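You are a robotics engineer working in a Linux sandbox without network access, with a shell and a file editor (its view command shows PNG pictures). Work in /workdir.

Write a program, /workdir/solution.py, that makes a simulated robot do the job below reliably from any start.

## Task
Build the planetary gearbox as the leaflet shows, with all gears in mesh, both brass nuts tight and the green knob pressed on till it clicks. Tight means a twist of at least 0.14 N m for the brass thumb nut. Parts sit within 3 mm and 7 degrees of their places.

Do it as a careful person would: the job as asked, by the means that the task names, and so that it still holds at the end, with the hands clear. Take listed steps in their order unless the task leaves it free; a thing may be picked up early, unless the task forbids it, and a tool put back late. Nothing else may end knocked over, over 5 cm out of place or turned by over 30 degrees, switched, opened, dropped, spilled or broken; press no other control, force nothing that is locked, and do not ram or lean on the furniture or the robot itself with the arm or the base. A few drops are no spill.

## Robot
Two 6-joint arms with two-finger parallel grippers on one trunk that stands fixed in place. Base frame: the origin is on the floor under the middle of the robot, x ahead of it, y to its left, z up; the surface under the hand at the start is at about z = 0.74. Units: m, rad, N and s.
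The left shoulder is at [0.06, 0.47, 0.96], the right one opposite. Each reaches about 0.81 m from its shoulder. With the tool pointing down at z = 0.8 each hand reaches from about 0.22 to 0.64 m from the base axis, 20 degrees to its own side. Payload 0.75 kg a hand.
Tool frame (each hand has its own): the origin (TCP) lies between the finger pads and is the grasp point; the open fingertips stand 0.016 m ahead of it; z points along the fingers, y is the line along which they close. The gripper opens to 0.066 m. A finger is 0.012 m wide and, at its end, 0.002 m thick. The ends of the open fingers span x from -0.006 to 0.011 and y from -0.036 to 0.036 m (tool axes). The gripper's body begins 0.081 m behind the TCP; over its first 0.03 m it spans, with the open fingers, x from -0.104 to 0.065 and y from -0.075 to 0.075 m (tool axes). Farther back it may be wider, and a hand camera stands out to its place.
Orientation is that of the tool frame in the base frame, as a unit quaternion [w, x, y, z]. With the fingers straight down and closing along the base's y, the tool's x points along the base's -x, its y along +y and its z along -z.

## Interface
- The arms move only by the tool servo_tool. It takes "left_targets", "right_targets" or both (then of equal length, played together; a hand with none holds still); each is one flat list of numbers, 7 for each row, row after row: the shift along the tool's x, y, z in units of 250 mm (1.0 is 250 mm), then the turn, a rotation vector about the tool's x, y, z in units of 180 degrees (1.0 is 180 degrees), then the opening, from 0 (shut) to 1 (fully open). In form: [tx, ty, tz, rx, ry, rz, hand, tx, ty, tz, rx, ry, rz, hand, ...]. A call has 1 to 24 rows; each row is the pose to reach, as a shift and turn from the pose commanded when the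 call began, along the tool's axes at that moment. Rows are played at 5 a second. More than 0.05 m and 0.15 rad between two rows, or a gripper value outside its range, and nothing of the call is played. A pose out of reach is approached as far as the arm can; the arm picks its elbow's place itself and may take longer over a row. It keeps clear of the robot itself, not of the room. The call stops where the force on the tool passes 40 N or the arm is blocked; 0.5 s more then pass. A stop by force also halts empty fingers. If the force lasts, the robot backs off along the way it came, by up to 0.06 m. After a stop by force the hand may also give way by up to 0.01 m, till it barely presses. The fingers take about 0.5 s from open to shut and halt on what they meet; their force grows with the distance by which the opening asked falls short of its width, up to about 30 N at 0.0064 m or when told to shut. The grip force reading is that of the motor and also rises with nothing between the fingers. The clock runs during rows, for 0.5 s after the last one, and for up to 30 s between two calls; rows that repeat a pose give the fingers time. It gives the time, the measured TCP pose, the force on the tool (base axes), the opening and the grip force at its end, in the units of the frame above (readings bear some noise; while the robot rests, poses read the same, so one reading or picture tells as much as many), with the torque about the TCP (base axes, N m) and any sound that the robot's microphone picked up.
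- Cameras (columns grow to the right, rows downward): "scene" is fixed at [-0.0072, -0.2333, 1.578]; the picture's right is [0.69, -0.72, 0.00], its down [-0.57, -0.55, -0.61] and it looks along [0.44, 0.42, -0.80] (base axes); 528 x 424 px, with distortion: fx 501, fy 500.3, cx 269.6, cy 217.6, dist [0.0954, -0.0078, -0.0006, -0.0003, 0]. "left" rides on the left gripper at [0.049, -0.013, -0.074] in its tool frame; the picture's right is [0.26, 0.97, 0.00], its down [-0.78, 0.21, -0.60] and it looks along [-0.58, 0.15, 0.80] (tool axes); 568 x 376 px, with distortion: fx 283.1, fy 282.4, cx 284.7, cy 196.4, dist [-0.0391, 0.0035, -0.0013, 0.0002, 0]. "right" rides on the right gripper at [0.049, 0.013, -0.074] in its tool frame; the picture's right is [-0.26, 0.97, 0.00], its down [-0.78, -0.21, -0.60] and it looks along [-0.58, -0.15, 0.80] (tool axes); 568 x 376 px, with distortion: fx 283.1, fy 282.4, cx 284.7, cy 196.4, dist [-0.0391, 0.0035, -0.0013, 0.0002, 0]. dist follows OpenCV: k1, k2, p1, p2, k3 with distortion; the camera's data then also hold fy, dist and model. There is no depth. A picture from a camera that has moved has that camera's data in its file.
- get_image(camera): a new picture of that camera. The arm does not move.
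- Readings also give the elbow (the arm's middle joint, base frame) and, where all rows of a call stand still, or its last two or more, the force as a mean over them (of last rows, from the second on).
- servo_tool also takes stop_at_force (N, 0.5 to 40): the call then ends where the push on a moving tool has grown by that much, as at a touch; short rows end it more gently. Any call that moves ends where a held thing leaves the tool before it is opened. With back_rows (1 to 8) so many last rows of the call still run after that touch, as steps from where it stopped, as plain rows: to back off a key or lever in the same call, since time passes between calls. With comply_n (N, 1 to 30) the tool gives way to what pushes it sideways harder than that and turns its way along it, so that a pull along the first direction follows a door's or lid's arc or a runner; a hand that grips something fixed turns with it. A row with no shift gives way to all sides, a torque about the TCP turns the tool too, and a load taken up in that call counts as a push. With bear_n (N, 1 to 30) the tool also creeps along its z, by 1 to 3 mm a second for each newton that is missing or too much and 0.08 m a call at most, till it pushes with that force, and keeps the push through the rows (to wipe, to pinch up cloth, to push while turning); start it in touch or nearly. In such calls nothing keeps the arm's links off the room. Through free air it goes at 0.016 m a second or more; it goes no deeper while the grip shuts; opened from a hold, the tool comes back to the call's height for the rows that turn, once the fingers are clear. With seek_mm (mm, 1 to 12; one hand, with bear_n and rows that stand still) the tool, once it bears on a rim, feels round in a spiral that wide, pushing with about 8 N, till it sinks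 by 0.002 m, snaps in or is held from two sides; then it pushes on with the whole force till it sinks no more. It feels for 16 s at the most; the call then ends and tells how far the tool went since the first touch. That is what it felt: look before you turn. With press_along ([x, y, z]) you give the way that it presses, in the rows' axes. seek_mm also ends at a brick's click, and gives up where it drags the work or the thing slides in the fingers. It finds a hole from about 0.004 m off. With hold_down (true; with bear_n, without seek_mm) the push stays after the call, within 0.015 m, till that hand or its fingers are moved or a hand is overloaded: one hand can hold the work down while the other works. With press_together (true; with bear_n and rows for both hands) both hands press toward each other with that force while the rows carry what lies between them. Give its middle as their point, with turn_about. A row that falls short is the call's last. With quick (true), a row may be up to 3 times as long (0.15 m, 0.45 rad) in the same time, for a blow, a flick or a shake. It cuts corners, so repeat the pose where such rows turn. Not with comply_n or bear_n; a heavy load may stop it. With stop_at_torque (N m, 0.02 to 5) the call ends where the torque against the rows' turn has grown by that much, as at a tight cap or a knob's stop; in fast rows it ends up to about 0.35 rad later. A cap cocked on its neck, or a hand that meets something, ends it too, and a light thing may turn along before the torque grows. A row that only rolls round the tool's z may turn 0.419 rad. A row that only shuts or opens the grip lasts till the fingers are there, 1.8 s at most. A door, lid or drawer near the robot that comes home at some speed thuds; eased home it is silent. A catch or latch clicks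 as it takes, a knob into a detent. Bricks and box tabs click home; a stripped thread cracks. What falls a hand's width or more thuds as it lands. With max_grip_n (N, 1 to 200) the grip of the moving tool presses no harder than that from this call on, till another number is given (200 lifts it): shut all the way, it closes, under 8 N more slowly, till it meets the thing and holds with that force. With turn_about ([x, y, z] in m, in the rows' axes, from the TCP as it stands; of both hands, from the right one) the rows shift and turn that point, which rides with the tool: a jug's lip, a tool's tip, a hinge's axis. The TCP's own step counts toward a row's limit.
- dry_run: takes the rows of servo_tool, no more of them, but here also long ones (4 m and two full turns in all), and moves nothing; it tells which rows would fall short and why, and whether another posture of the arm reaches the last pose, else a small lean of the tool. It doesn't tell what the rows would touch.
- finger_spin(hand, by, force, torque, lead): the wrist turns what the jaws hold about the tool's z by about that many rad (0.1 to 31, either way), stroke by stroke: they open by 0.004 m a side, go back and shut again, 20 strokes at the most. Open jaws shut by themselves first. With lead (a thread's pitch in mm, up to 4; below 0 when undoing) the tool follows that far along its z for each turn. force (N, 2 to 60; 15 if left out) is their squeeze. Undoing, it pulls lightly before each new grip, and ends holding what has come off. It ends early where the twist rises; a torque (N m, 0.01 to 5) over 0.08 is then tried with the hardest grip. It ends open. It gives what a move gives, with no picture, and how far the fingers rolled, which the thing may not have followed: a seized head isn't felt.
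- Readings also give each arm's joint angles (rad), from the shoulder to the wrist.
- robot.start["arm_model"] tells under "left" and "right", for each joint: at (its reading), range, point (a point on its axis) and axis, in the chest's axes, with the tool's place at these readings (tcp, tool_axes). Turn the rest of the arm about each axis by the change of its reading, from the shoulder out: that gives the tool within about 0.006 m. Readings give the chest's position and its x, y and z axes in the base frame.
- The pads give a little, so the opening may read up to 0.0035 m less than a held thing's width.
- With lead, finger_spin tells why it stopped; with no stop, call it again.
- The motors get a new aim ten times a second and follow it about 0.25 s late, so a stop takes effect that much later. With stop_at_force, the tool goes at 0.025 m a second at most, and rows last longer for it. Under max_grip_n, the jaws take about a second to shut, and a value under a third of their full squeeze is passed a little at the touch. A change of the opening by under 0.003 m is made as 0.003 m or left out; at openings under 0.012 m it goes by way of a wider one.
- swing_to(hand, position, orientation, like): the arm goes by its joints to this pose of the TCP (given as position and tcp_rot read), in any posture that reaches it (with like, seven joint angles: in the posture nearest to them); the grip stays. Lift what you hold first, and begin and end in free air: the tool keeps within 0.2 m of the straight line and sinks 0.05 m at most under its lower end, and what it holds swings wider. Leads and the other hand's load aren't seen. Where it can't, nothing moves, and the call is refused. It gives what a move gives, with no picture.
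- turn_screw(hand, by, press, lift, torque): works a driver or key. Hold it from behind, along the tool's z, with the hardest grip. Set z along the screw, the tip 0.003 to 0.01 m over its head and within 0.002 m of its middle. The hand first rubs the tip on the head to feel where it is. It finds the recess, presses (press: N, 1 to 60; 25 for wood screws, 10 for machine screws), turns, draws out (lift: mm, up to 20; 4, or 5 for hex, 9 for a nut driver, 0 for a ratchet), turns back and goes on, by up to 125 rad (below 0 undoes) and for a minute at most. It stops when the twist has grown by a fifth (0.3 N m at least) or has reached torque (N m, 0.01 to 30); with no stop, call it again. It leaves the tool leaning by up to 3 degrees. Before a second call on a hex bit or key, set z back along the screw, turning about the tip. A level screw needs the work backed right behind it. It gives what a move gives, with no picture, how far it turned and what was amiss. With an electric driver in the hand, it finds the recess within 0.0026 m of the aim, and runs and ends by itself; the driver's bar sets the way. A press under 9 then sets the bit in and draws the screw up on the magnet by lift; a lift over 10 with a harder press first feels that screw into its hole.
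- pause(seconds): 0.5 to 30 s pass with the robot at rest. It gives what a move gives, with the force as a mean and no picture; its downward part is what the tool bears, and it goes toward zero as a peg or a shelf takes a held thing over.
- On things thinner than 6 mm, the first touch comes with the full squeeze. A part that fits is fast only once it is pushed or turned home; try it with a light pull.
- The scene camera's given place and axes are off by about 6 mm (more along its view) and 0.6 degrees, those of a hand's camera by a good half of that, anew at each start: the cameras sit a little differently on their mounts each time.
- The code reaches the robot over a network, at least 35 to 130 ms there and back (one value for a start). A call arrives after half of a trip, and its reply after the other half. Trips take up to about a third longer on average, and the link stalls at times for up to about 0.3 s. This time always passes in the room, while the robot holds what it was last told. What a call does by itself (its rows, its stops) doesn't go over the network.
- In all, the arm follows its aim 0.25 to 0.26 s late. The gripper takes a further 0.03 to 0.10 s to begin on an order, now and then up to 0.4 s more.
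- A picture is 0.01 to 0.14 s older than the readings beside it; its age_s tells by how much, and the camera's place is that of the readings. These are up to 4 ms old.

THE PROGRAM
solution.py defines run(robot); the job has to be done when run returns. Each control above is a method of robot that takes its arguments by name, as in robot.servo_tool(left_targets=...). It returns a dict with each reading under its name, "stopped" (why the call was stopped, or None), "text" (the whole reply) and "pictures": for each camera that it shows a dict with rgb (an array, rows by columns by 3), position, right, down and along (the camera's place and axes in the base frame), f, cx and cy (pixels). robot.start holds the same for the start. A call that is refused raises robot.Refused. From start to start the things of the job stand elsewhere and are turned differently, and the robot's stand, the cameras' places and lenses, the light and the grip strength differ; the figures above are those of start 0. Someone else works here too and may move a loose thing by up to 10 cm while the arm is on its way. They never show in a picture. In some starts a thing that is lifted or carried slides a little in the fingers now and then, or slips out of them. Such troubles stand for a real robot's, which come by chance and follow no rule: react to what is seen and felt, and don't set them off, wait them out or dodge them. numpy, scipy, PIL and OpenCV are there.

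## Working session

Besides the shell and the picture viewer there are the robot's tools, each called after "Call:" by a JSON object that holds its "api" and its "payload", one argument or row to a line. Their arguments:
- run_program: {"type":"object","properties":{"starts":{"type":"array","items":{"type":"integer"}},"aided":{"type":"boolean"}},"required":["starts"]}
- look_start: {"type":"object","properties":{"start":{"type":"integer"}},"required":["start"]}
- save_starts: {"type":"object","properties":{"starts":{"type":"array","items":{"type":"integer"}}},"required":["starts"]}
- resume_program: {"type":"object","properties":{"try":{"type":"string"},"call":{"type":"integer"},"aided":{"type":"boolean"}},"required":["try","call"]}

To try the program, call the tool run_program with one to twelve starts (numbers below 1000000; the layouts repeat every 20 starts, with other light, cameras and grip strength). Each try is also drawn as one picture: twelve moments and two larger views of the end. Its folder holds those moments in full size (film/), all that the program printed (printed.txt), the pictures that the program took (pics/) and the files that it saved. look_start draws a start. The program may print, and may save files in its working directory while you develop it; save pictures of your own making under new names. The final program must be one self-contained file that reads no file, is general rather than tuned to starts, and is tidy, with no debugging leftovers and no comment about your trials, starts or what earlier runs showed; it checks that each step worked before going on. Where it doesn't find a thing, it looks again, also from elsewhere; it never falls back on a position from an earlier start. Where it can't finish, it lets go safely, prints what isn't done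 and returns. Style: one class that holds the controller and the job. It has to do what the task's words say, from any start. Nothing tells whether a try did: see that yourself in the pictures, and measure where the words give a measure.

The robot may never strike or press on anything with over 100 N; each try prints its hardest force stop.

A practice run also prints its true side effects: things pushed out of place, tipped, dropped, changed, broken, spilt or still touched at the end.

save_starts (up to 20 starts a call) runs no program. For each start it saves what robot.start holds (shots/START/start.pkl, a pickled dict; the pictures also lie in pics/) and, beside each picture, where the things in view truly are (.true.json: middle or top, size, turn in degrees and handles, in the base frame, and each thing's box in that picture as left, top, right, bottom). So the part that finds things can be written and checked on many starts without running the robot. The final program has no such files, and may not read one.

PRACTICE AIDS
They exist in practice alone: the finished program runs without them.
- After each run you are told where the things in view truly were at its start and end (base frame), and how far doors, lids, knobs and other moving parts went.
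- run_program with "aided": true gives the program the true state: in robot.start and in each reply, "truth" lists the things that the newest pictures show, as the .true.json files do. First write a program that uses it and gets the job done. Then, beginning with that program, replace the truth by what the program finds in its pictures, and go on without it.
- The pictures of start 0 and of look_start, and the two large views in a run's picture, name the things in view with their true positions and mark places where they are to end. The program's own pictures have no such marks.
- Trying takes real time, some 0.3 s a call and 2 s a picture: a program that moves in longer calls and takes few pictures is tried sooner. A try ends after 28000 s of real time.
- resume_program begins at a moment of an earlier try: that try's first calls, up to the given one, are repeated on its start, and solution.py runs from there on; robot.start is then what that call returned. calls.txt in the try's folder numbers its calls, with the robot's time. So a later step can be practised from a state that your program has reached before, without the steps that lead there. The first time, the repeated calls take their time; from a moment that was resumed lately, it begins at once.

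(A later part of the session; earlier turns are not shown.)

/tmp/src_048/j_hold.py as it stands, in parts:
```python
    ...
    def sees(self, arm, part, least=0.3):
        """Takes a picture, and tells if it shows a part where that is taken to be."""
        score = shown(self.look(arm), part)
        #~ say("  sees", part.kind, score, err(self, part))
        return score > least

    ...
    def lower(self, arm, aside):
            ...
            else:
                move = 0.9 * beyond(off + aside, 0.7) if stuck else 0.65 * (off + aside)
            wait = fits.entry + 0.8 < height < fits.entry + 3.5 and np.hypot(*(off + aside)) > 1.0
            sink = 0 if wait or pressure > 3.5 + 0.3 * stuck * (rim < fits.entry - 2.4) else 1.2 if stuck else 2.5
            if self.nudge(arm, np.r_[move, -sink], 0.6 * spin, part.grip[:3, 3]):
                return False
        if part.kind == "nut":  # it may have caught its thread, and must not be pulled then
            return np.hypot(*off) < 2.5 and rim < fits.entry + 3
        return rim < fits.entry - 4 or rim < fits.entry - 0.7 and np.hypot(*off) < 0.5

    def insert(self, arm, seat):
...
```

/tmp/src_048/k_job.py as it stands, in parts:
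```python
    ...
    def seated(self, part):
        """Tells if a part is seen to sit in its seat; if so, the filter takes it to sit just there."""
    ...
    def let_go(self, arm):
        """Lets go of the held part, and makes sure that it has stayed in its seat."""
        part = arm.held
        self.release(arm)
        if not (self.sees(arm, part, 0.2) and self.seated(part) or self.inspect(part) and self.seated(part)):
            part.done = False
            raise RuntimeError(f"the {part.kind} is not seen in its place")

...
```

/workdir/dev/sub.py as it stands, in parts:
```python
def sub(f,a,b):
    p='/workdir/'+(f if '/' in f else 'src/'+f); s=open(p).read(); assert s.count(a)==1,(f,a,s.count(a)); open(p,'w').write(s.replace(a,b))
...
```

```bash
cd /workdir; PYTHONPATH=dev:$PYTHONPATH python - <<'E'
from sub import *
sub('j_hold.py','''        return rim < fits.entry - 4 or rim < fits.entry - 0.7 and np.hypot(*off) < 0.5
''','''        return rim < fits.entry - 4 or not slim and rim < fits.entry - 0.7 and np.hypot(*off) < 0.5
''')
sub('k_job.py','self.sees(arm, part, 0.2) and self.seated(part)','self.sees(arm, part, 0.35) and self.seated(part)')
E
grep -n "inspect axle\|found axle\|TROUBLE\|== axle\|SNAP axle\|MISSED" runs/048_start15/said.txt | cut -c1-200; cat src/e_search.py
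```

```text
17:[53] found axle 0.61 err [0.  0.1 0. ] true [22. 96. 12.] tilt 0/0
18:[53] found axle 0.36 err [4.  0.6 4.8] true [-146.  133.   -7.] tilt 94/90
19:[53] found axle 0.18 err [101.7 228.3 -12. ] true [22. 96. 12.] tilt 0/0
20:[57]   inspect axle [0.45 0.5 ] err [ 0.2 -0.3  1.8] true [-146.  133.   -7.] tilt 88/90
21:[61]   inspect axle [0.1  0.13 0.02] err [101.4 226.5   0.4] true [22. 96. 12.] tilt 4/0
22:[65]   inspect axle [0.13 0.16 0.06] err [109.   43.3   1.9] true [22. 96. 12.] tilt 1/0
98:[151]   inspect axle [0.48 0.5  0.11] err [-0.3 -0.1 -0.8] true [22. 96. 12.] tilt 3/0
99:[151] == axle left 15.00 0.26 True [ 0.36  0.54 14.59]
141:[195] SNAP axle
142:[199]   inspect axle [0.41 0.41] err [ 0.8 -0.3  1.2] true [-146.  133.   -7.] tilt 90/90
143:[199] == axle left -45.00 5.77 False [ 0. -0.  7.]
161:[225]   inspect axle [0.52 0.58 0.32] err [ 0.  -0.7  1.1] true [-108. -102.   12.] tilt 1/0
162:[225] == axle left 15.00 0.26 True [-0.2  -0.62 14.59]
198:[263] SNAP axle
199:[276]   inspect axle [0.02 0.05 0.02] err [125.8 133.4 -16.3] true [ 1. 29. 28.] tilt 1/0
200:[281]   inspect axle [0.09 0.18 0.04] err [130.1 149.2 -16.8] true [ 1. 29. 28.] tilt 2/0
201:[285]   inspect axle [0.01 0.09 0.02] err [  1.7  54.4 -16.2] true [ 1. 29. 28.] tilt 0/0
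202:[289]   inspect axle [0.01 0.01] err [-31.9 155.4 -16. ] true [ 1. 29. 28.] tilt 0/0
203:[326]   inspect axle [0.2  0.18 0.09] err [ 54.6 130.  -14.6] true [ 1. 29. 28.] tilt 5/0
204:[364]   inspect axle [0.12 0.11 0.05] err [108.8 131.8  -4.5] true [ 1. 29. 28.] tilt 8/0
205:[368]   inspect axle [0.13 0.13 0.12 0.09] err [-52.3   0.9   2.5] true [ 26. -17.  28.] tilt 5/0
206:[368] TROUBLE the axle is nowhere to be seen 
208:[387]   inspect axle [0.06 0.15 0.03] err [132.7  69.3 -27.9] true [ 1. 29. 28.] tilt 91/0
209:[392]   inspect axle [0.05 0.09 0.02] err [108.1 370.9 -28. ] true [ 1. 29. 28.] tilt 0/0
210:[429]   inspect axle [0.1  0.09 0.01] err [113.5 285.8 -16.5] true [ 1. 29. 28.] tilt 2/0
211:[433]   inspect axle [0.07 0.13 0.07] err [ 82.4 112.3 -13. ] true [ 1. 29. 28.] tilt 95/0
212:[469]   inspect axle [0.1  0.13 0.09] err [  85.8 -163.5   -8.2] true [ 26. -17.  28.] tilt 0/0
213:[475]   inspect axle [0.17 0.12 0.13 0.12] err [-51.2   0.7   3.2] true [ 26. -17.  28.] tilt 11/0
214:[475] TROUBLE the axle is nowhere to be seen 
216:[492]   inspect axle [0.05 0.04 0.03] err [107.2 344.9 -28. ] true [ 1. 29. 28.] tilt 2/0
217:[497]   inspect axle [0.   0.09 0.04] err [117.5 193.  -15.6] true [ 1. 29. 28.] tilt 0/0
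218:[531]   inspect axle [0.47 0.47 0.11] err [-0.1  0.   2.3] true [-148. -122.   -7.] tilt 89/90
219:[531] == axle right -39.98 4.97 False [ 0.  0. 17.]
239:[560]   inspect axle [0.53 0.56 0.12] err [-0.6  0.1  0.9] true [-108. -103.   12.] tilt 3/0
240:[560] == axle left 15.00 0.26 True [ 0.6   0.24 14.59]
274:[597] SNAP axle
# ---------------------------------------------------------------- searching

NEAR_EDGE = -212
PLAN = np.stack(np.meshgrid(np.arange(NEAR_EDGE, LEAFLET, 1.5), np.arange(-500, 501, 1.5)), -1)
# For each kind: the paint that gives it away, and the rings (height, inner and outer radius) it fills.
CUES = {"cover": ("odd", [(9, 47, 54)]), "ring": ("odd", [(12, 46, 54)]), "carrier": ("teal", [(12, 0, 24)]),
        "sun": ("yellow", [(16, 0, 17)]), "planet": ("orange", [(12, 0, 16)]), "knob": ("green", [(12, 0, 15)]),
        "nut": ("brass", [(10, 0, 10)]), "bearing": ("odd", [(8, 5, 12)]), "axle": ("gleam", [(24, 0, 4.5), (7, 0, 6)])}
# The turn about its own axis after which a kind looks the same; 0 for a round one.
PERIODS = {"bearing": 0, "carrier": 120 * DEG, "axle": 0, "planet": 30 * DEG, "ring": np.pi, "sun": 30 * DEG,
           "cover": np.pi, "nut": 0, "knob": 0}
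PLAUSIBLE = 0.33  # a middling score for a part that is there
TWO_FACED = ("bearing", "axle", "planet", "ring")


def grown(mask, radius):
    return widened(mask.astype(np.uint8), radius) > 0


def read_floor(view, board):
    """Notes, at half size, where a picture shows the bare floor's place and how odd it looks there."""
    colours = view.image[::2, ::2] / view.gain
    uv = 2 * np.stack(np.meshgrid(*map(np.arange, colours.shape[1::-1])), -1)
    directions = rays(view, uv.reshape(-1, 2))
    depth, owner, paint, light = (a.reshape(uv.shape[:2]) for a in cast(view, directions, [board]))
    x = view.pose[0, 3] + depth * directions[:, 0].reshape(depth.shape)
    ratio, bare = np.log(colours + 8), np.zeros(depth.shape, bool)
    for name in ("table", "wood"):
        region = ~grown((paint != list(PAINTS).index(name)) | (light < 0.9) | (x < NEAR_EDGE) | (x > LEAFLET), 1)
        if region.sum() > 200:
            ratio[region] -= np.median(ratio[region], 0)
            bare |= region
    view.hues, view.open = hue(colours), ~grown(owner == -2, 2) & (x < LEAFLET + 8)
    view.brackets = grown(paint == list(PAINTS).index("orange"), 2)
    view.bare = bare & view.open & ~grown(np.linalg.norm(view.hues, axis=2) > 0.14, 3)
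    ratio[~view.bare] = 0
    ratio -= (cv2.medianBlur(np.clip(128 + 200 * ratio, 0, 255).astype(np.uint8), 41) - 128.0) / 200
    tint = np.linalg.norm(ratio - ratio.mean(2, keepdims=True), axis=2)
    bright = ratio.mean(2)
    view.odd = {"odd": np.clip((np.abs(bright) + 2 * tint - 0.07) / 0.22, 0, 1),
                "gleam": np.clip((np.maximum(bright, -0.15 * bright) + 2 * tint - 0.07) / 0.22, 0, 1)}


def likeness(view, paint, others):
    """How much each pixel looks like an unknown part of this paint, and which pixels can tell."""
    taken = np.zeros(view.bare.shape, bool)
    wanted = None if paint in view.odd else hue(np.array(PAINTS[paint], float))
    for body in others:
        if wanted is None or np.linalg.norm(hue(COLOURS[body.shape.paints.max()]) - wanted) < 0.1:
            points = carry(inv(view.pose) @ body.pose, body.shape.cloud)
            uv = project(view, points)
            u, v = (uv[inside(view, uv, 1) & (points[:, 2] > 15)] / 2 + 0.5).astype(int).T
            taken[v, u] = True
    free = ~grown(taken, 2)
    if wanted is None:
        return view.odd[paint] * free, view.bare
    along = view.hues @ unit(wanted)
    across = np.linalg.norm(view.hues - along[..., None] * unit(wanted), axis=2)
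    vivid = np.clip(along / np.linalg.norm(wanted) / 0.3 - 1.3, 0, 1)
    pure = np.clip(4 - 10 * across / np.maximum(along, 0.01), 0, 1)
    return vivid * pure * free * ~view.brackets, view.open


def clues(kind, views, others, ground):
    """The likeliest places for a part of this kind: (strength, x, y, number of the cue)."""
    paint, rings = CUES[kind]
    likes = [np.dstack([like * valid, valid]).astype(np.float32)
             for like, valid in (likeness(view, paint, others) for view in views)]
    floor = np.minimum(widened(ground, 0 if kind == "axle" else 6).take(ground_cell(PLAN)), 0)
    found = []
    for number, (height, inner, outer) in enumerate(rings):
        points, total = np.dstack([PLAN, floor + height]), 0
        for view, like in zip(views, likes):
            local = carry(inv(view.pose), points).astype(np.float32)
            uv = project(view, local)
            weight = inside(view, uv) * (local[..., 2] > 15) * np.minimum(250 / np.linalg.norm(local, axis=2), 1.3) ** 4
            total = total + sample(like, uv / 2) * weight[..., None]
        line = 1.5 * np.arange(-int(outer / 1.5) - 7, int(outer / 1.5) + 8)
        r = np.hypot(*np.meshgrid(line, line))
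        means = []
        for mask in ((r >= inner) & (r <= outer), (r > outer + 3) & (r < outer + 9)):
            sums = cv2.filter2D(total, -1, mask / mask.sum())
            means.append(sums[..., 0] / (sums[..., 1] + 0.15))
        cue = (means[0] - (0.2 if paint in PAINTS else 0.7) * means[1]).astype(np.float32)
        peaks = (cue >= widened(cue, int(min(outer, 20) / 1.5) + 3)) & (cue > 0.08)
        found += [(cue[i, j], *PLAN[i, j], number) for i, j in zip(*np.nonzero(peaks))]
    return sorted(found, reverse=True)


def attitudes(kind, cue):
    """The turns in which a part may lie, in two groups, the usual ones first."""
    period = PERIODS[kind]
    spins = np.arange(0, period - 0.01, (7.5 if kind == "ring" else 15) * DEG) if period else [0]

    def tipped(tilts, count, spins):
        return [turn(z=a) @ turn(y=t * DEG) @ turn(z=s - a) for t in tilts for s in spins
                for a in np.arange(count if t % 180 else 1) * 2 * np.pi / count]

    if kind == "axle":
        lying = [turn(z=a) @ turn(y=-90 * DEG) for a in np.arange(0, 180, 22.5) * DEG]
        return lying if cue else [np.eye(4)], []
    if kind in ("ring", "cover"):
        return tipped([0], 1, spins), tipped([180] * (kind == "cover"), 1, spins) + tipped([18], 4, spins[::2])
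    if kind == "carrier":
        return tipped([0], 1, spins), tipped([25], 6, spins[::2]) + tipped([180], 1, spins)
    odd = {"sun": [30, 65, 90, 117], "nut": [28, 55, 90, 140], "knob": [28, 55, 90, 150]}.get(kind, [28, 55, 90])
    return tipped([0] if kind in TWO_FACED + ("sun",) else [0, 180], 1, spins), tipped(odd, 8, spins[:1])


def hold_on(shape, where, height):
    """How far a shape at this pose floats above the terrain."""
    return float(clearance(where, shape.cloud, height))


def judge(sets):
    """How well the pictures bear a fit out: the share of its edges that they show, less for few edges."""
    counts = np.array([len(e.uv) for e in sets])
    return float(np.dot([agreement(e) for e in sets], counts) / (counts.sum() + 15))


def shape_at(shapes, kind, where):
    return shapes["streak" if kind == "axle" and abs(where[2, 2]) < 0.4 else kind]


def least_score(kind, where):
    """The score from which a close look takes a part to be there; plain grey shapes are the easiest to imagine."""
    return {"bearing": 0.4, "axle": 0.23 if abs(where[2, 2]) < 0.4 else 0.35}.get(kind, 0.24)


def trial(kind, shapes, where, views, scene, sigma, reaches):
    """Fits a part to the pictures, beginning at a pose; returns its score and pose."""
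    body = Record(kind=kind, shape=shape_at(shapes, kind, where), pose=where)
    sets = fit(views, [body], scene + [body], [body], np.diag(sigma) ** 2, reaches, 110)[2]
    return judge(sets), body.pose


def find_ears(kind, shapes, where, views, scene):
    """Turns a ring or a cover by whole teeth or spokes till its ears lie where the pictures show them."""
    def support(where):
        body, total = Record(shape=shapes[kind], pose=where), 0.0
        for view in views:
            edges = expected_edges(view, body, scene + [body], 400)
            if len(edges.uv) >= 6:
                edges = find_edges(edges, 3)
                near = (edges.weight * np.exp(-0.3 * edges.found ** 2)).max(1)
                total += (near - 0.15)[np.abs(edges.points[:, 1]) > 55].sum()
        return total

    return max(where @ about(2, np.arange(0, 180, 10 if kind == "ring" else 90) * DEG), key=support)


def centred(shape, where, views, scene):
    """Shifts a broad part to where the pictures show the most of its edges."""
    body, line = Record(shape=shape, pose=where), np.arange(-12, 12.1, 1.5)
    offsets = np.stack(np.meshgrid(line, line, [0]), -1).reshape(-1, 3)
    sets = [expected_edges(view, body, scene + [body], 200) for view in views]
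    answers = [sweep([edges], offsets, 1.3) * len(edges.uv) for edges in sets if len(edges.uv) >= 16]
    return shift(*offsets[np.sum(answers, 0).argmax()]) @ where if answers else where


def best_pose(kind, shapes, clue, views, scene, height):
    """Tries a part's attitudes at a clue; returns the best fit's score and pose."""
    _, x, y, cue = clue
    shape, over, under, sunk = shapes[kind], widened(height, 2), narrowed(height, 2), narrowed(height, 5)
    spot = np.array([x, y, height.take(ground_cell(np.array([x, y]))) + 8])
    probes = spot + np.c_[disc(min(shape.hi[0], 45)), np.zeros(len(disc(min(shape.hi[0], 45))))]
    merit = [(inside(v, pixels_of(v, probes)) & np.isinf(finger_depth(v, unit(probes - v.pose[:3, 3])))).mean()
             * min(1.0, 230 / np.linalg.norm(spot - v.pose[:3, 3])) ** 1.5 for v in views]
    views = [views[k] for k in np.argsort(merit)[::-1][:4] if merit[k] > 0.15]
    scene = [body for body in scene if body.kind == "board" or np.linalg.norm(body.pose[:2, 3] - spot[:2]) < 140]
    trials = []

    def attempt(where, views, reaches, turning):
        sigma = [4, 4, 3, turning, turning, 0.25 if PERIODS[kind] else 0]
        if kind == "axle":
            sigma = [4, 4, 0.5, 0.02, 0.02, 0] if cue == 0 else [0.5, 4, 4, 0.3, 0.02, 0]
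        score, where = trial(kind, shapes, where, views, scene, sigma, reaches)
        afloat = max(0.0, hold_on(shape, where, over) - 1.5, -hold_on(shape, where, under) - 1.5)
        return score / (1 + (afloat / 5) ** 2) * (1 + 0.04 * where[2, 2]), where

    if kind in ("ring", "cover"):
        x, y = centred(shape, shift(x, y, -hold_on(shape, shift(x, y), sunk)), views, scene)[:2, 3]
    for group in attitudes(kind, cue):
        for attitude in group:
            where = shift(x, y) @ attitude @ shift(z=-shape.middle[2] * (0.75 if kind == "sun" else 1))
            high, low = (-hold_on(shape, where, floor) for floor in (height, sunk))
            trials += [attempt(lifted(where, z), views[:2], (8, 4), 0.03 if abs(where[2, 2]) > 0.99 else 0.25)
                       for z in [high] + [low] * (high - low > 7)]
        trials.sort(key=lambda found: -found[0])
        best = max((attempt(where, views, (4, 2.5), 0.1) for _, where in trials[:3]), key=lambda found: found[0])
        if kind in ("ring", "cover"):
            best = attempt(find_ears(kind, shapes, best[1], views, scene), views, (4, 2.5), 0.1)
        if best[0] > 0.6:
            break
    return best
```

```bash
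cd /workdir; cat dev/snap.py; cat dev/hooks.py | head -120; ls dev
```

```text
"""snap.py RUN CALL|TAG[:n] -> /tmp/snap.pkl (state after that call of the tape); prints the call to resume from"""
from replay import *
def own(run,stop=None,quiet=True):
    d=glob.glob(f'/workdir/runs/{run}*')[0]; ns={}; exec(compile(open(d+'/solution.py').read(),d+'/solution.py','exec'),ns); return replay(run,None,stop,quiet,ns)
if __name__=='__main__':
    d=glob.glob(f'/workdir/runs/{sys.argv[1]}*')[0]; T=pickle.load(open(d+'/tape.pkl','rb'))
    offset=int(open(d+'/calls.txt').read().strip().split('\n')[-1].split()[0])-len(T['log'])
    if sys.argv[2].isdigit():
        ns=own(sys.argv[1],int(sys.argv[2])); ns['snapshot'](ns['B'],'x'); S=ns['SNAPS'][-1]
    else:
        tag,_,n=sys.argv[2].partition(':'); S=[s for s in T['snaps'] if s[1]==tag][int(n or 0)]
    pickle.dump(S[2],open('/tmp/snap.pkl','wb')); print(os.path.basename(d),'call',S[0]+offset)
import pickle,time,traceback,base64,copy
np.set_printoptions(precision=2,suppress=True,linewidth=200)
class Views(list):
    def append(s,v):
        if OFFLINE: list.append(s,v)
TRACE=[];VIEWS=Views();SAID=[];SNAP=None;SNAPS=[];OFFLINE=False
def say(*a):
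    line=f'[{len(TAPE.log)}] '+' '.join('%.2f'%x if isinstance(x,float) else str(x) for x in a); SAID.append(line)
    if OFFLINE: print(line)
    else: open('said.txt','a').write(line+'\n')
def strip(r):
    r=dict(r); r['pictures']={c:{k:v for k,v in p.items() if k!='rgb'} for c,p in r.get('pictures',{}).items()}; return r
class Tape:
    def __init__(s,robot): s.r=robot; s.start=robot.start; s.Refused=robot.Refused; s.log=[]; s.truth=robot.start.get('truth')
    def __getattr__(s,name):
        def call(**k):
            try: r=getattr(s.r,name)(**k)
            except s.Refused as e:
                s.log.append((name,k,str(e))); say('REFUSED',name,str(e)[:300]); raise
            s.log.append((name,k,strip(r)))
            if r.get('truth'): s.truth=r['truth']
            return r
        return call
def snapshot(b,tag):
    say('SNAP',tag)
    d=dict(spread=b.spread.copy(),arms=[{k:copy.deepcopy(v) for k,v in vars(a).items() if k!='held'} for a in b.arms],
           parts=[{k:(v.name if k=='arm' and v else v.slot if k=='parent' and v else copy.deepcopy(v)) for k,v in vars(p).items() if k!='shape'} for p in [b.housing]+b.parts])
    SNAPS.append((len(TAPE.log),tag,d))
    if tag=='trouble': dump()
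def dump():
    if not OFFLINE: pickle.dump(dict(start=strip(TAPE.start),log=TAPE.log,trace=TRACE,snaps=SNAPS,snap=SNAP),open('tape.pkl','wb'))
def restore(b,d):
    b.spread=d['spread'].copy(); b.overview=[]; b.take_stock=lambda:None
    for a,x in zip(b.arms,d['arms']): vars(a).update(copy.deepcopy(x)); a.held=None
    for p,x in zip([b.housing]+b.parts,d['parts']):
        vars(p).update(copy.deepcopy(x))
        if p.parent: p.parent=([b.housing]+b.parts)[(p.parent-42)//6]
        if 'left' not in x: p.left=THREAD
        if 'missed' not in x: p.missed=p.searches=0
        if 'idling' not in x: p.idling=False
        if 'pushed' not in x: p.pushed=False
        if 'done' not in x: p.done=bool(p.parent)
        if p.pose is not None: p.shape=shape_at(b.shapes,p.kind,p.pose)
        if p.arm: p.arm=[a for a in b.arms if a.name==p.arm][0]; p.arm.held=p; p.shape=b.shapes[p.kind]
def run(robot):
    global TAPE,B
    TAPE=Tape(robot); t=time.process_time()
    try:
        B=GearboxBuilder(TAPE)
        if SNAP: restore(B,pickle.loads(base64.b64decode(SNAP)))
        experiment(B)
    except Exception: 
        say(traceback.format_exc()); print(traceback.format_exc()[-150:])
    import resource; print('calls',len(TAPE.log),'cpu',round(time.process_time()-t),'MB',resource.getrusage(resource.RUSAGE_SELF).ru_maxrss//1024)
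    dump()
NAME={'bearing':'bearing','carrier':'carrier','axle':'axle','planet':'planet gear','ring':'ring gear','sun':'sun','cover':'cover','nut':'nut','knob':'knob','housing':'housing'}
def truths(kind,truth=None):
    T=truth or TAPE.truth or []; O=[t for t in list(T)+list(TAPE.start.get('truth') or []) if 'board' in t['name']]
    if not O: return []
    return [dict(t,at=1000*(np.array(t['centre'])-[*O[0]['centre'][:2],.752])) for t in T if NAME[kind] in t['name']]
def err(b,part):
    T=truths(part.kind)
    if not T: return ''
    m=carry(part.pose,b.shapes[part.kind].middle); t=min(T,key=lambda t:np.linalg.norm(t['at']-m))
    return f"err {(m-t['at']).round(1)} true {t['at'].round(0)} tilt {tilt(part.pose)/DEG:.0f}/{t['tilt']:.0f}"
def cheat(b,V):
    T=[]
    for l in [TAPE.start]+[l[2] for l in TAPE.log]:
        for t in l.get('truth') or []:
            if not any(u['name']==t['name'] and np.linalg.norm(np.subtract(u['centre'],t['centre']))<.004 for u in T): T.append(t)
    for kind in CUES:
        for p,t in zip([p for p in b.parts if p.kind==kind],truths(kind,T)):
            sc,w=best_pose(kind,b.shapes,(1,*t['at'][:2],int(kind=='axle' and 45<t['tilt']<135)),V,b.scene(),b.terrain())
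            if kind in('ring','cover') and t['tilt']<3: w=shift(*t['at'][:2],t['at'][2]-b.shapes[kind].middle[2])@turn(z=(t['yaw']+90)*DEG)
            b.put(p,w,(1.5,1.5,1.5,.08,.08,.08)); b.rest(p); say(kind,sc,w[:3,3],tilt(p.pose)/DEG)
def lean(h): return np.arctan2(h[2,0],-h[2,2])/DEG
FORCE_LEAN=0
def nut_truth(b,p):
    T=truths(p.kind)
    if not T: return ''
    t=min(T,key=lambda t:np.linalg.norm(t['at']-p.pose[:3,3])); return f"true {t['at'].round(0)} yaw {t['yaw']} tilt {t['tilt']}"
an1.py
an2.py
ba.py
ba1.pkl
base0.py
base1.py
build.py
cams.pkl
core.py
crops.py
data.py
e_all.py
e_body.py
e_cover.py
e_drop.py
e_fine.py
e_nut.py
e_nut2.py
e_nut3.py
e_one.py
e_rep.py
e_seek.py
e_start.py
e_survey.py
e_touch.py
e_twist.py
e_two.py
exp1.py
fing.pkl
fing.py
fing2.py
geo0.py
hooks.py
lg.sh
lint.py
mksurv.py
mkviews.py
mounts.pkl
par.pkl
parts.py
pic.py
plot.py
poses.pkl
replay.py
see.py
show.py
snap.py
st.sh
sub.py
surv
survey.pkl
t1.py
t10.py
t11.py
t12.py
t13.py
t14.py
t15.py
t16.py
t17.py
t18.py
t19.py
t2.py
t20.py
t21.py
t22.py
t23.py
t24.py
t25.py
t26.py
t27.py
t28.py
t29.py
t3.py
t30.py
t31.py
t32.py
t33.py
t34.py
t35.py
t36.py
t37.py
t38.py
t39.py
t4.py
t40.py
t41.py
t42.py
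t43.py
t44.py
t5.py
t6.py
t7.py
t8.py
t9.py
views.pkl
views2.pkl
```

```bash
cd /workdir; cat src/h_look.py; cat src/d_see.py
```

```text
    # ------------------------------------------------------------ looking

    def picture(self, arm):
        """A new view from a hand's camera, placed where the filter takes that camera to be."""
        view = make_view(self.listen(self.robot.get_image(camera=arm.name))["pictures"][arm.name])
        view.arm, view.opening, view.gain = arm, arm.opening, arm.gain
        view.pose = self.hand(arm) @ arm.mount
        view.fingers = finger_planes(arm.mount, arm.opening)
        #~ VIEWS.append(view)
        return view

    def scene(self):
        return [self.board] + self.known()

    def in_sight(self, view, body, farthest=420):
        if self.faint(body) and unit(view.pose[:3, 3] - body.pose[:3, 3])[2] < 0.75:
            return False
        points = carry(inv(view.pose) @ body.pose, body.shape.sparse)
        return ((points[:, 2] > 20) & (points[:, 2] < farthest) & inside(view, project(view, points))).mean() > 0.1

    def match(self, view):
        """Fits the camera and the known parts to a picture; notes how well each part agrees."""
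        arm = view.arm
        bodies = [part for part in self.known() if self.in_sight(view, part)]
        scene, scores = self.scene(), {}
        for _ in range(2):
            slopes = np.vstack([adjoint(arm.mount) @ self.hand_slopes(arm)] + [self.part_slopes(b) for b in bodies])
            spread = slopes @ self.spread @ slopes.T
            free, view.pose = [view] + bodies, self.hand(arm) @ arm.mount
            before = [thing.pose for thing in free]
            blur = max([np.sqrt(np.trace(spread[:3, :3])) / 150 + np.sqrt(np.trace(spread[3:6, 3:6]))]
                       + [np.sqrt(np.trace(spread[k:k + 3, k:k + 3])) / np.linalg.norm(b.pose[:3, 3] - view.pose[:3, 3])
                          for k, b in zip(range(6, 999, 6), bodies)]) * view.focal[0]
            reaches = (12, 6, 3) if blur > 4 else (6, 3)
            noise = block_diag(np.zeros((6, 6)), *(sighting_doubt(view, body) for body in bodies))
            pull, info, sets = fit([view], [self.board] + bodies, scene, free, spread + noise, reaches)
            scores.update({id(e.body): (agreement(e), len(e.uv)) for e in sets})
            for thing, where in zip(free, before):
                thing.pose = where
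            good = [b for b in bodies if scores.get(id(b), (1, 0))[0] > 0.17]
            if len(good) == len(bodies):
                break
            bodies = good
        self.absorb(slopes, pull, np.linalg.solve(np.eye(len(pull)) + info @ noise, info))
        view.pose, view.scores = self.hand(arm) @ arm.mount, scores
        #~ view.sets = sets
        for part in self.parts:
            score, count = scores.get(id(part), (0, 0))
            if count > 15:
                part.missed = part.missed + 1 if score < 0.17 else 0
        return view

    def look(self, arm):
        return self.match(self.picture(arm))

    def balance(self, view):
        """Takes the camera's colour cast from the bare board."""
        uv = np.stack(np.meshgrid(*(np.arange(10, n, 16) for n in view.size)), -1).reshape(-1, 2)
        _, _, paint, light = cast(view, rays(view, uv), self.scene())
        bare = (paint == list(PAINTS).index("wood")) & (light > 0.9)
        if bare.sum() > 30:
            view.gain = np.median(view.image[uv[bare, 1], uv[bare, 0]], 0) / PAINTS["wood"]

    def sight_board(self, view):
        """Fits the board to a picture of the fixed camera; returns the score and its pose in the base frame."""
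        in_base, scene = view.pose, self.scene()
        view.pose = inv(BENCH) @ in_base
        sets = [expected_edges(view, body, scene, 200) for body in scene]
        offsets = np.stack(np.meshgrid(np.arange(-180, 181, 3), np.arange(-210, 211, 3), [0]), -1).reshape(-1, 3)
        view.pose = shift(*-offsets[sweep(sets, offsets, 1.2).argmax()]) @ view.pose
        self.balance(view)
        sets = fit([view], scene, scene, [view], np.diag([8, 8, 8, 0.015, 0.015, 0.015]) ** 2, (5, 3))[2]
        return judge(sets), in_base @ inv(view.pose)

    def find_board(self):
        """Finds the board roughly with the fixed camera, which sets the work frame.

        The dark arms hide some of it, so each pixel is taken at its brightest over several postures.
        """
        brightest = self.robot.start["pictures"]["scene"]["rgb"]
        for waist, least in ((0, 0.35), (-0.9, 0.3), (0.4, 0.25), (0, 0.15)):
            for arm in self.arms:
                self.swing(arm, turn(z=waist * arm.side) @ self.parking(arm))
                arm.parked = not waist
            picture = self.robot.get_image(camera="scene")["pictures"]["scene"]
            brightest = np.maximum(brightest, picture["rgb"])
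            score, found = self.sight_board(make_view(dict(picture, rgb=brightest)))
            #~ say("board", found[:3, 3], heading(found), score)
            if score > least:
                return self.set_frame(shift(*found[:2, 3], BENCH[2, 3]) @ turn(z=heading(found)))
        raise RuntimeError("the kit board is nowhere to be seen")

    def viewpoint(self, arm, point, distance, shun=()):
        """The handiest pose from which a hand's camera sees a point, and its cost.

        It keeps away from the directions to shun.
        """
        turns = (about(2, np.arange(0, 360, 10) * DEG)[:, None] @ DOWN
                 @ about(1, np.arange(-40, 41, 8) * DEG)).reshape(-1, 4, 4)
        spot = np.array([49 - 0.45 * distance, 0, 0.89 * distance - 90])
        hands = shift(*point) @ turns @ shift(*-spot)
        q = self.joints(arm, hands)
        sight = unit(point - (hands @ arm.mount)[:, :3, 3])
        cost = strain(q) + 3 * (1 + sight[:, 2]) + 0.12 * np.abs(q - arm.q).max(1)
        for direction in shun:
            cost += 1.5 * np.exp(-((sight - direction) ** 2).sum(1) / 0.12)
        k = np.flatnonzero(np.isfinite(cost))
        cost[k] += np.clip(12 - clearance(hands[k], np.vstack(hand_skin(WIDE)), fenced(self.terrain(), 10)), 0, 99)
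        return hands[cost.argmin()], cost.min()

    def orient(self, view):
        """Fits a hand's camera to the board from a rough pose, and takes its colour cast; returns the score.

        It begins at several rolls about the line of sight, and then refines the best fit.
        """
        guess, scene, trials = view.pose, self.scene(), []
        self.balance(view)
        for roll in (-5, -2, 2, 5, 0, 0):
            view.pose = guess @ turn(z=roll * DEG) if roll else max(trials, key=lambda trial: trial[0])[1]
            slide = best_slide([expected_edges(view, body, scene, 200) for body in scene], 78, 3)
            view.pose = view.pose @ turn(slide[1] / view.focal[1], -slide[0] / view.focal[0])
            for reaches, most in (((12, 6), 6), ((4,), 4)):
                sets = fit([view], scene, scene, [view], np.diag([most] * 3 + [most / 150] * 3) ** 2, reaches, 200)[2]
            trials.append((judge(sets), view.pose))
        score, view.pose = max(trials, key=lambda trial: trial[0])
        self.balance(view)
        #~ say("orient", view.arm.name, [round(t[0], 2) for t in trials], gap(guess, view.pose) * [1, 1, 1, 57, 57, 57], view.gain)
        return score

    def calibrate(self, arm):
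        """Finds the camera's place in the hand from the fingers, and the arm's from the board."""
        given = make_view(self.robot.start["pictures"][arm.name]).pose
        arm.mount, arm.gain = inv(tool_pose(self.robot.start, arm.name) @ TIP) @ given, np.ones(3)
        self.travel(arm, self.viewpoint(arm, (0, 40 * arm.side, 0), 270)[0], 22)
        views = []
        for opening in (22, 36, 50, WIDE):
            self.set_opening(arm, opening)
            views.append(self.picture(arm))
        arm.mount = fit_mount(views, arm.mount)
        #~ say("mount", arm.mount[:3, 3])
        view = views[-1]
        view.pose, view.fingers = self.hand(arm) @ arm.mount, finger_planes(arm.mount, view.opening)
        others = [((0, 0, 0), 340), ((-60, 70 * arm.side, 0), 300), ((0, 0, 0), 240)]
        while self.orient(view) < 0.3 + 0.06 * len(others):
            if not others:
                raise RuntimeError(f"the {arm.name} hand's camera does not show the board")
            self.travel(arm, self.viewpoint(arm, *others.pop(0))[0], WIDE)
            view = self.picture(arm)
        arm.gain = view.gain
        for _ in range(2):
            self.learn(adjoint(arm.mount) @ self.hand_slopes(arm), gap(self.hand(arm) @ arm.mount, view.pose),
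                       np.repeat([3, 0.015], 3))
        return self.match(view)

    def survey(self, arm, distance=235):
        """Pictures of an arm's own half of the table, from above."""
        views = []
        for x, y in ((-130, 30), (-130, 180), (-130, 330), (10, 340), (10, 190), (-50, 260), (-50, 110)):
            self.travel(arm, self.viewpoint(arm, (x, y * arm.side, 0), distance)[0], WIDE)
            views.append(self.look(arm))
        return views

# ---------------------------------------------------------------- seeing

def make_view(picture):
    image = picture["rgb"].astype(np.float32)
    rotation = np.array([picture["right"], picture["down"], picture["along"]], float).T
    return Record(image=cv2.GaussianBlur(image, (0, 0), 0.6), gain=np.ones(3), fingers=[], bare=None,
                  size=np.array(image.shape[1::-1]), dist=np.array(picture["dist"], float),
                  focal=np.array([picture["f"], picture["fy"]]),
                  centre=np.array([picture["cx"], picture["cy"]]),
                  pose=pose(Rotation.from_matrix(rotation).as_matrix(),
                            1000 * np.array(picture["position"])))


def distort(view, flat):
    k1, k2, p1, p2 = view.dist[:4]
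    x, y = flat[..., 0], flat[..., 1]
    r2 = np.minimum(x * x + y * y, 3.0)
    scale = 1 + k1 * r2 + k2 * r2 * r2
    return np.stack([x * scale + 2 * p1 * x * y + p2 * (r2 + 2 * x * x),
                     y * scale + p1 * (r2 + 2 * y * y) + 2 * p2 * x * y], -1)


def project(view, points):
    """Pixels of points in the camera's frame."""
    return distort(view, points[..., :2] / np.maximum(points[..., 2:], 1.0)) * view.focal + view.centre


def pixels_of(view, points):
    """Pixels of points in the work frame."""
    return project(view, carry(inv(view.pose), points))


def rays(view, pixels):
    """Directions in the work frame through these pixels."""
    seen = (np.asarray(pixels, float) - view.centre) / view.focal
    flat = seen.copy()
    for _ in range(4):
        flat += seen - distort(view, flat)
    return unit(np.concatenate([flat, np.ones_like(flat[..., :1])], -1)) @ view.pose[:3, :3].T


def inside(view, pixels, margin=3):
    return ((pixels > margin) & (pixels < view.size - 1 - margin)).all(-1)


def sample(image, pixels):
    pixels = pixels.astype(np.float32)
    return cv2.remap(image, pixels[..., 0], pixels[..., 1], cv2.INTER_LINEAR,
                     borderMode=cv2.BORDER_REPLICATE)


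def finger_depth(view, directions):
    """How far these rays go before they meet a finger."""
    local = directions @ view.pose[:3, :3]
    depth = np.full(len(local), np.inf)
    for planes in view.fingers:
        rate = local @ planes[:, :3].T + 1e-12
        reach = -planes[:, 3] / rate
        enter = np.where(rate < 0, reach, 0).max(1)
        depth = np.where(enter < np.where(rate > 0, reach, depth[:, None]).min(1),
                         np.minimum(enter, depth), depth)
    return depth


def cast(view, directions, scene):
    """What these rays meet: its distance, its place in the scene list, its paint and its light."""
    eye = view.pose[:3, 3]
    depth = np.where(directions[:, 2] < -0.01, (TABLE - eye[2]) / np.minimum(directions[:, 2], -0.01), 5e3)
    owner = np.full(len(depth), -1)
    paint, light = np.zeros(len(depth), int), np.ones(len(depth))
    for index, body in enumerate(scene):
        shape = body.shape
        o, d = carry(inv(body.pose), eye), directions @ body.pose[:3, :3] + 1e-9
        a, b = (shape.lo - 0.1 - o) / d, (shape.hi + 0.1 - o) / d
        near, far = np.maximum(np.minimum(a, b).max(1), 0), np.minimum(np.maximum(a, b).min(1), depth)
        k = np.flatnonzero(far > near)
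        if not len(k):
            continue
        count = min(int((far - near)[k].max() / 0.6) + 3, 110)
        t = (near[k, None] + (far - near)[k, None] * np.linspace(0, 1, count)).astype(np.float32)
        o, d = o.astype(np.float32), d[k].astype(np.float32)
        cell = shape.cell_of(o[0] + d[:, :1] * t, o[1] + d[:, 1:2] * t)
        z = o[2] + d[:, 2:] * t
        low, top = shape.low.take(cell), shape.top.take(cell)
        full = (z >= low) & (z <= top)
        row = np.flatnonzero(full.any(1))
        first = full[row].argmax(1)
        before = z[row, np.maximum(first - 1, 0)]
        rise = body.pose[2, 2]
        wall = 0.9 * np.sqrt(max(0.0, 1 - rise * rise))
        facing = np.where(before > top[row, first], rise, np.where(before < low[row, first], -rise, wall))
        k = k[row]
        depth[k], owner[k] = t[row, first], index
        paint[k], light[k] = shape.paints.take(cell[row, first]), 0.58 + 0.42 * facing
    finger = finger_depth(view, directions)
    hidden = finger < depth
    depth[hidden], owner[hidden], paint[hidden] = finger[hidden], -2, 1
    return depth, owner, paint, light


def hue(colours):
    return colours / (colours.sum(-1, keepdims=True) + 45) - colours.mean(-1, keepdims=True) / (
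        colours.sum(-1, keepdims=True) + 45)


def expected_edges(view, body, scene, most=500):
    """The edges of a body that the view should show, with the colours on their two sides."""
    local = inv(view.pose) @ body.pose
    rows = outline_points(body.shape, inv(local)[:3, 3])
    points = carry(local, rows[:, :3])
    uv = project(view, points)
    keep = (points[:, 2] > 15) & inside(view, uv, 4)
    rows, points, uv = rows[keep], points[keep], uv[keep]
    along = unit(project(view, points + 0.1 * rows[:, 3:6] @ local[:3, :3].T) - uv)
    normal = along[:, ::-1] * [1, -1]
    grid = 2.5
    while True:
        key = (uv // grid) @ [1, 1000] + 1e6 * rows[:, 7]
        k = np.unique(key, return_index=True)[1]
        if len(k) <= 1.8 * most:
            break
        grid *= 1.4
    rows, points, uv, normal = rows[k], points[k], uv[k], normal[k]
    distance = np.linalg.norm(points, axis=1)
    aside = normal * np.maximum(1.2, 0.7 + 0.9 * rows[:, 6] * view.focal[0] / distance)[:, None]
    directions = rays(view, np.r_[uv - aside, uv + aside])
    depth, owner, paint, light = (a.reshape(2, -1) for a in cast(view, directions, scene))
    slack = 1.2 + rows[:, 6] + 5 * distance / view.focal[0]
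    own = owner == next(i for i, other in enumerate(scene) if other is body)
    seen = ((depth > distance - 1.5 * slack).all(0) & (owner != -2).all(0)
            & (own & (depth < distance + 2 * slack)).any(0))
    colours = COLOURS[paint] * light[..., None] * view.gain
    mirror = MIRRORS[paint].any(0)
    seen &= mirror & (paint[0] != paint[1]) | (np.abs(colours[1] - colours[0]).max(1) > 6)
    return Record(view=view, body=body, points=rows[seen, :3], uv=uv[seen], normal=normal[seen],
                  colours=colours[:, seen], mirror=mirror[seen], own=own[:, seen],
                  lettered=((paint == list(PAINTS).index("label")) & ~own).any(0)[seen],
                  sheen=(MIRRORS[paint] * np.where(light < 0.8, 0.12, 0.04))[:, seen])


def edge_filter(edges):
    """For each edge, the colour weights that give 1 for the expected step across it."""
    change = edges.colours[1] - edges.colours[0]
    mean = unit(edges.colours.sum(0))
    weights = change - 0.85 * mean * (change * mean).sum(1, keepdims=True)
    return weights / ((weights * change).sum(1, keepdims=True) + 12)


def find_edges(edges, reach):
    """Looks across each expected edge and notes the likeliest steps of colour."""
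    steps = np.arange(-reach - 2, reach + 2.01, 0.5)
    line = sample(edges.view.image, edges.uv[:, None] + edges.normal[:, None] * steps[:, None])
    change = line[:, 4:] - line[:, :-4]
    answer = np.einsum("nsc,nc->ns", change, edge_filter(edges))
    plain = edges.mirror & (np.abs(hue(edges.colours / edges.view.gain)).max((0, 2)) < 0.06)
    answer[plain] = np.linalg.norm(change[plain], axis=2) / 60
    left, mid, right = answer[:, 1:-3], answer[:, 2:-2], answer[:, 3:-1]
    strong = np.linalg.norm(change[:, 2:-2], axis=2)
    weight = np.where((mid >= left) & (mid > right) & (mid > 0),
                      mid * mid / (mid * mid + 0.04) * strong ** 2 / (strong ** 2 + 25), 0)
    for side, colours in enumerate((line[:, :-8], line[:, 8:])):
        wanted = hue(edges.colours[side] / edges.view.gain)[:, None]
        allowed = 0.035 + 0.5 * np.linalg.norm(wanted, axis=2) + edges.sheen[side, :, None]
        off = np.linalg.norm(hue(colours / edges.view.gain) - wanted, axis=2) / allowed
        floor = np.where(edges.own[side], 0.02, 0.3)[:, None]
        weight *= floor + (1 - floor) / (1 + off ** 4)
    weight[edges.lettered] *= 0.25  # the letters on the board's label have edges everywhere
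    best = np.argsort(-weight, 1)[:, :4]
    place = steps[4:-4] + 0.25 * (right - left) / np.maximum(2 * mid - left - right, 1e-6)
    edges.weight = np.take_along_axis(weight, best, 1)
    edges.found = np.clip(np.take_along_axis(place, best, 1), -reach - 1, reach + 1)
    return edges


def pixel_slopes(view, points, normal):
    """How far the pixels of points in the camera's frame go along the normals, for small steps."""
    slope = normal * view.focal / points[:, 2:]
    slope = np.c_[slope, -(slope * points[:, :2]).sum(1) / points[:, 2]]
    return np.c_[slope, np.cross(points, slope)]


def edge_misfit(edges, sigma):
    """How far each edge lies from what was found, the trust in that, and how poses change it."""
    view = edges.view
    local = inv(view.pose) @ edges.body.pose
    points = carry(local, edges.points)
    off = edges.found - ((project(view, points) - edges.uv) * edges.normal).sum(1, keepdims=True)
    share = edges.weight * np.exp(-0.5 * (off / sigma) ** 2)
    total = share.sum(1)
    trust = total / (total + 0.15) * edges.weight.max(1)
    slopes = pixel_slopes(view, points, edges.normal)
    own = slopes[:, :3] @ local[:3, :3]
    return (share * off).sum(1) / (total + 1e-9), trust, -slopes, np.c_[own, np.cross(edges.points, own)]


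def agreement(edges):
    """The share of the expected edges that the picture shows within a pixel."""
    if not len(edges.uv):
        return 0.0
    points = carry(inv(edges.view.pose) @ edges.body.pose, edges.points)
    off = edges.found - ((project(edges.view, points) - edges.uv) * edges.normal).sum(1, keepdims=True)
    return float((edges.weight * np.exp(-0.5 * off ** 2)).max(1).sum() / (len(off) + 3))


def shown(view, body):
    """The agreement that was noted for a body when the view was matched."""
    return view.scores.get(id(body), (0, 0))[0]


def fit(views, bodies, scene, free, spread, reaches=(7, 3), most=500):
    """Moves the free cameras and bodies, within their spread, onto the edges in the pictures.

    Returns the pull on them (their steps are spread @ pull), its information, and the edges.
    """
    start = [thing.pose for thing in free]
    slot = {id(thing): 6 * i for i, thing in enumerate(free)}
    size = 6 * len(free)
    moved, pull, info, sets = np.zeros(size), np.zeros(size), np.zeros((size, size)), []
    for reach in reaches:
        sets = [expected_edges(view, body, scene, most) for view in views for body in bodies]
        sets = [find_edges(edges, reach) for edges in sets if len(edges.uv) >= 6]
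        for sigma in np.geomspace(0.6 * reach, max(0.7, 0.2 * reach), 5):
            info, pull = np.zeros((size, size)), np.zeros(size)
            for edges in sets:
                off, trust, by_camera, by_body = edge_misfit(edges, sigma)
                slopes = np.zeros((len(off), size))
                for thing, columns in ((edges.view, by_camera), (edges.body, by_body)):
                    if id(thing) in slot:
                        slopes[:, slot[id(thing)]:slot[id(thing)] + 6] = columns
                trust = trust / (0.5 * sigma) ** 2 / (1 + trust.sum() / 40)
                info += slopes.T @ (slopes * trust[:, None])
                pull += slopes.T @ (trust * off)
            pull = np.linalg.solve(np.eye(size) + info @ spread, pull + info @ moved)
            moved = spread @ pull
            for i, thing in enumerate(free):
                thing.pose = start[i] @ step(moved[6 * i:6 * i + 6])
    return pull, info, sets


def sighting_doubt(view, body):
    """The spread of the errors in a body's pose that one picture cannot be rid of, most of all in range."""
    way = body.shape.middle - carry(inv(body.pose), view.pose[:3, 3])
    radius = np.linalg.norm(body.shape.hi - body.shape.lo) / 3
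    pixel = np.linalg.norm(way) / view.focal[0]
    errors = np.c_[adjoint(shift(*-body.shape.middle)) * pixel * np.repeat([0.3, 1 / radius], 3),
                   np.r_[way * pixel / radius, 0, 0, 0]]
    return errors @ errors.T


def edge_answers(sets, softness, moved):
    """How well a picture's slopes follow the expected edges, for each way of moving these.

    moved(points, pixels) gives the moved edges' pixels, one row for each edge.
    """
    view = sets[0].view
    points = np.vstack([carry(e.body.pose, e.points) for e in sets])
    uv, normal = (np.vstack([getattr(e, name) for e in sets]) for name in ("uv", "normal"))
    weights = np.vstack([edge_filter(e) for e in sets])
    soft = cv2.GaussianBlur(view.image, (0, 0), softness)
    slopes = [cv2.Sobel(soft, -1, *d) / 2.5 for d in ((1, 0), (0, 1))]
    chosen, total = np.linspace(0, len(uv) - 1, min(len(uv), 260)).astype(int), 0
    for k in np.array_split(chosen, 8):
        where = moved(points[k], uv[k])
        answer = sum(np.einsum("nsc,nc->ns", sample(slopes[a], where), weights[k] * normal[k, a, None])
                     for a in (0, 1))
        total = total + (np.clip(answer, -0.2, 0.5) * inside(view, where)).sum(0)
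    return total / len(chosen)


def best_slide(sets, reach, stride):
    """The slide of the picture, in pixels, that lays the most expected edges on real ones."""
    line = np.arange(-reach, reach + 0.01, stride)
    slides = np.stack(np.meshgrid(line, line), -1).reshape(-1, 2)
    return slides[edge_answers(sets, 0.7 * stride, lambda _, uv: uv[:, None] + slides).argmax()]


def sweep(sets, offsets, softness):
    """How well the bodies' edges lie on real ones when the bodies are shifted by these offsets."""
    return edge_answers(sets, softness, lambda points, _: pixels_of(sets[0].view, points[:, None] + offsets))
```

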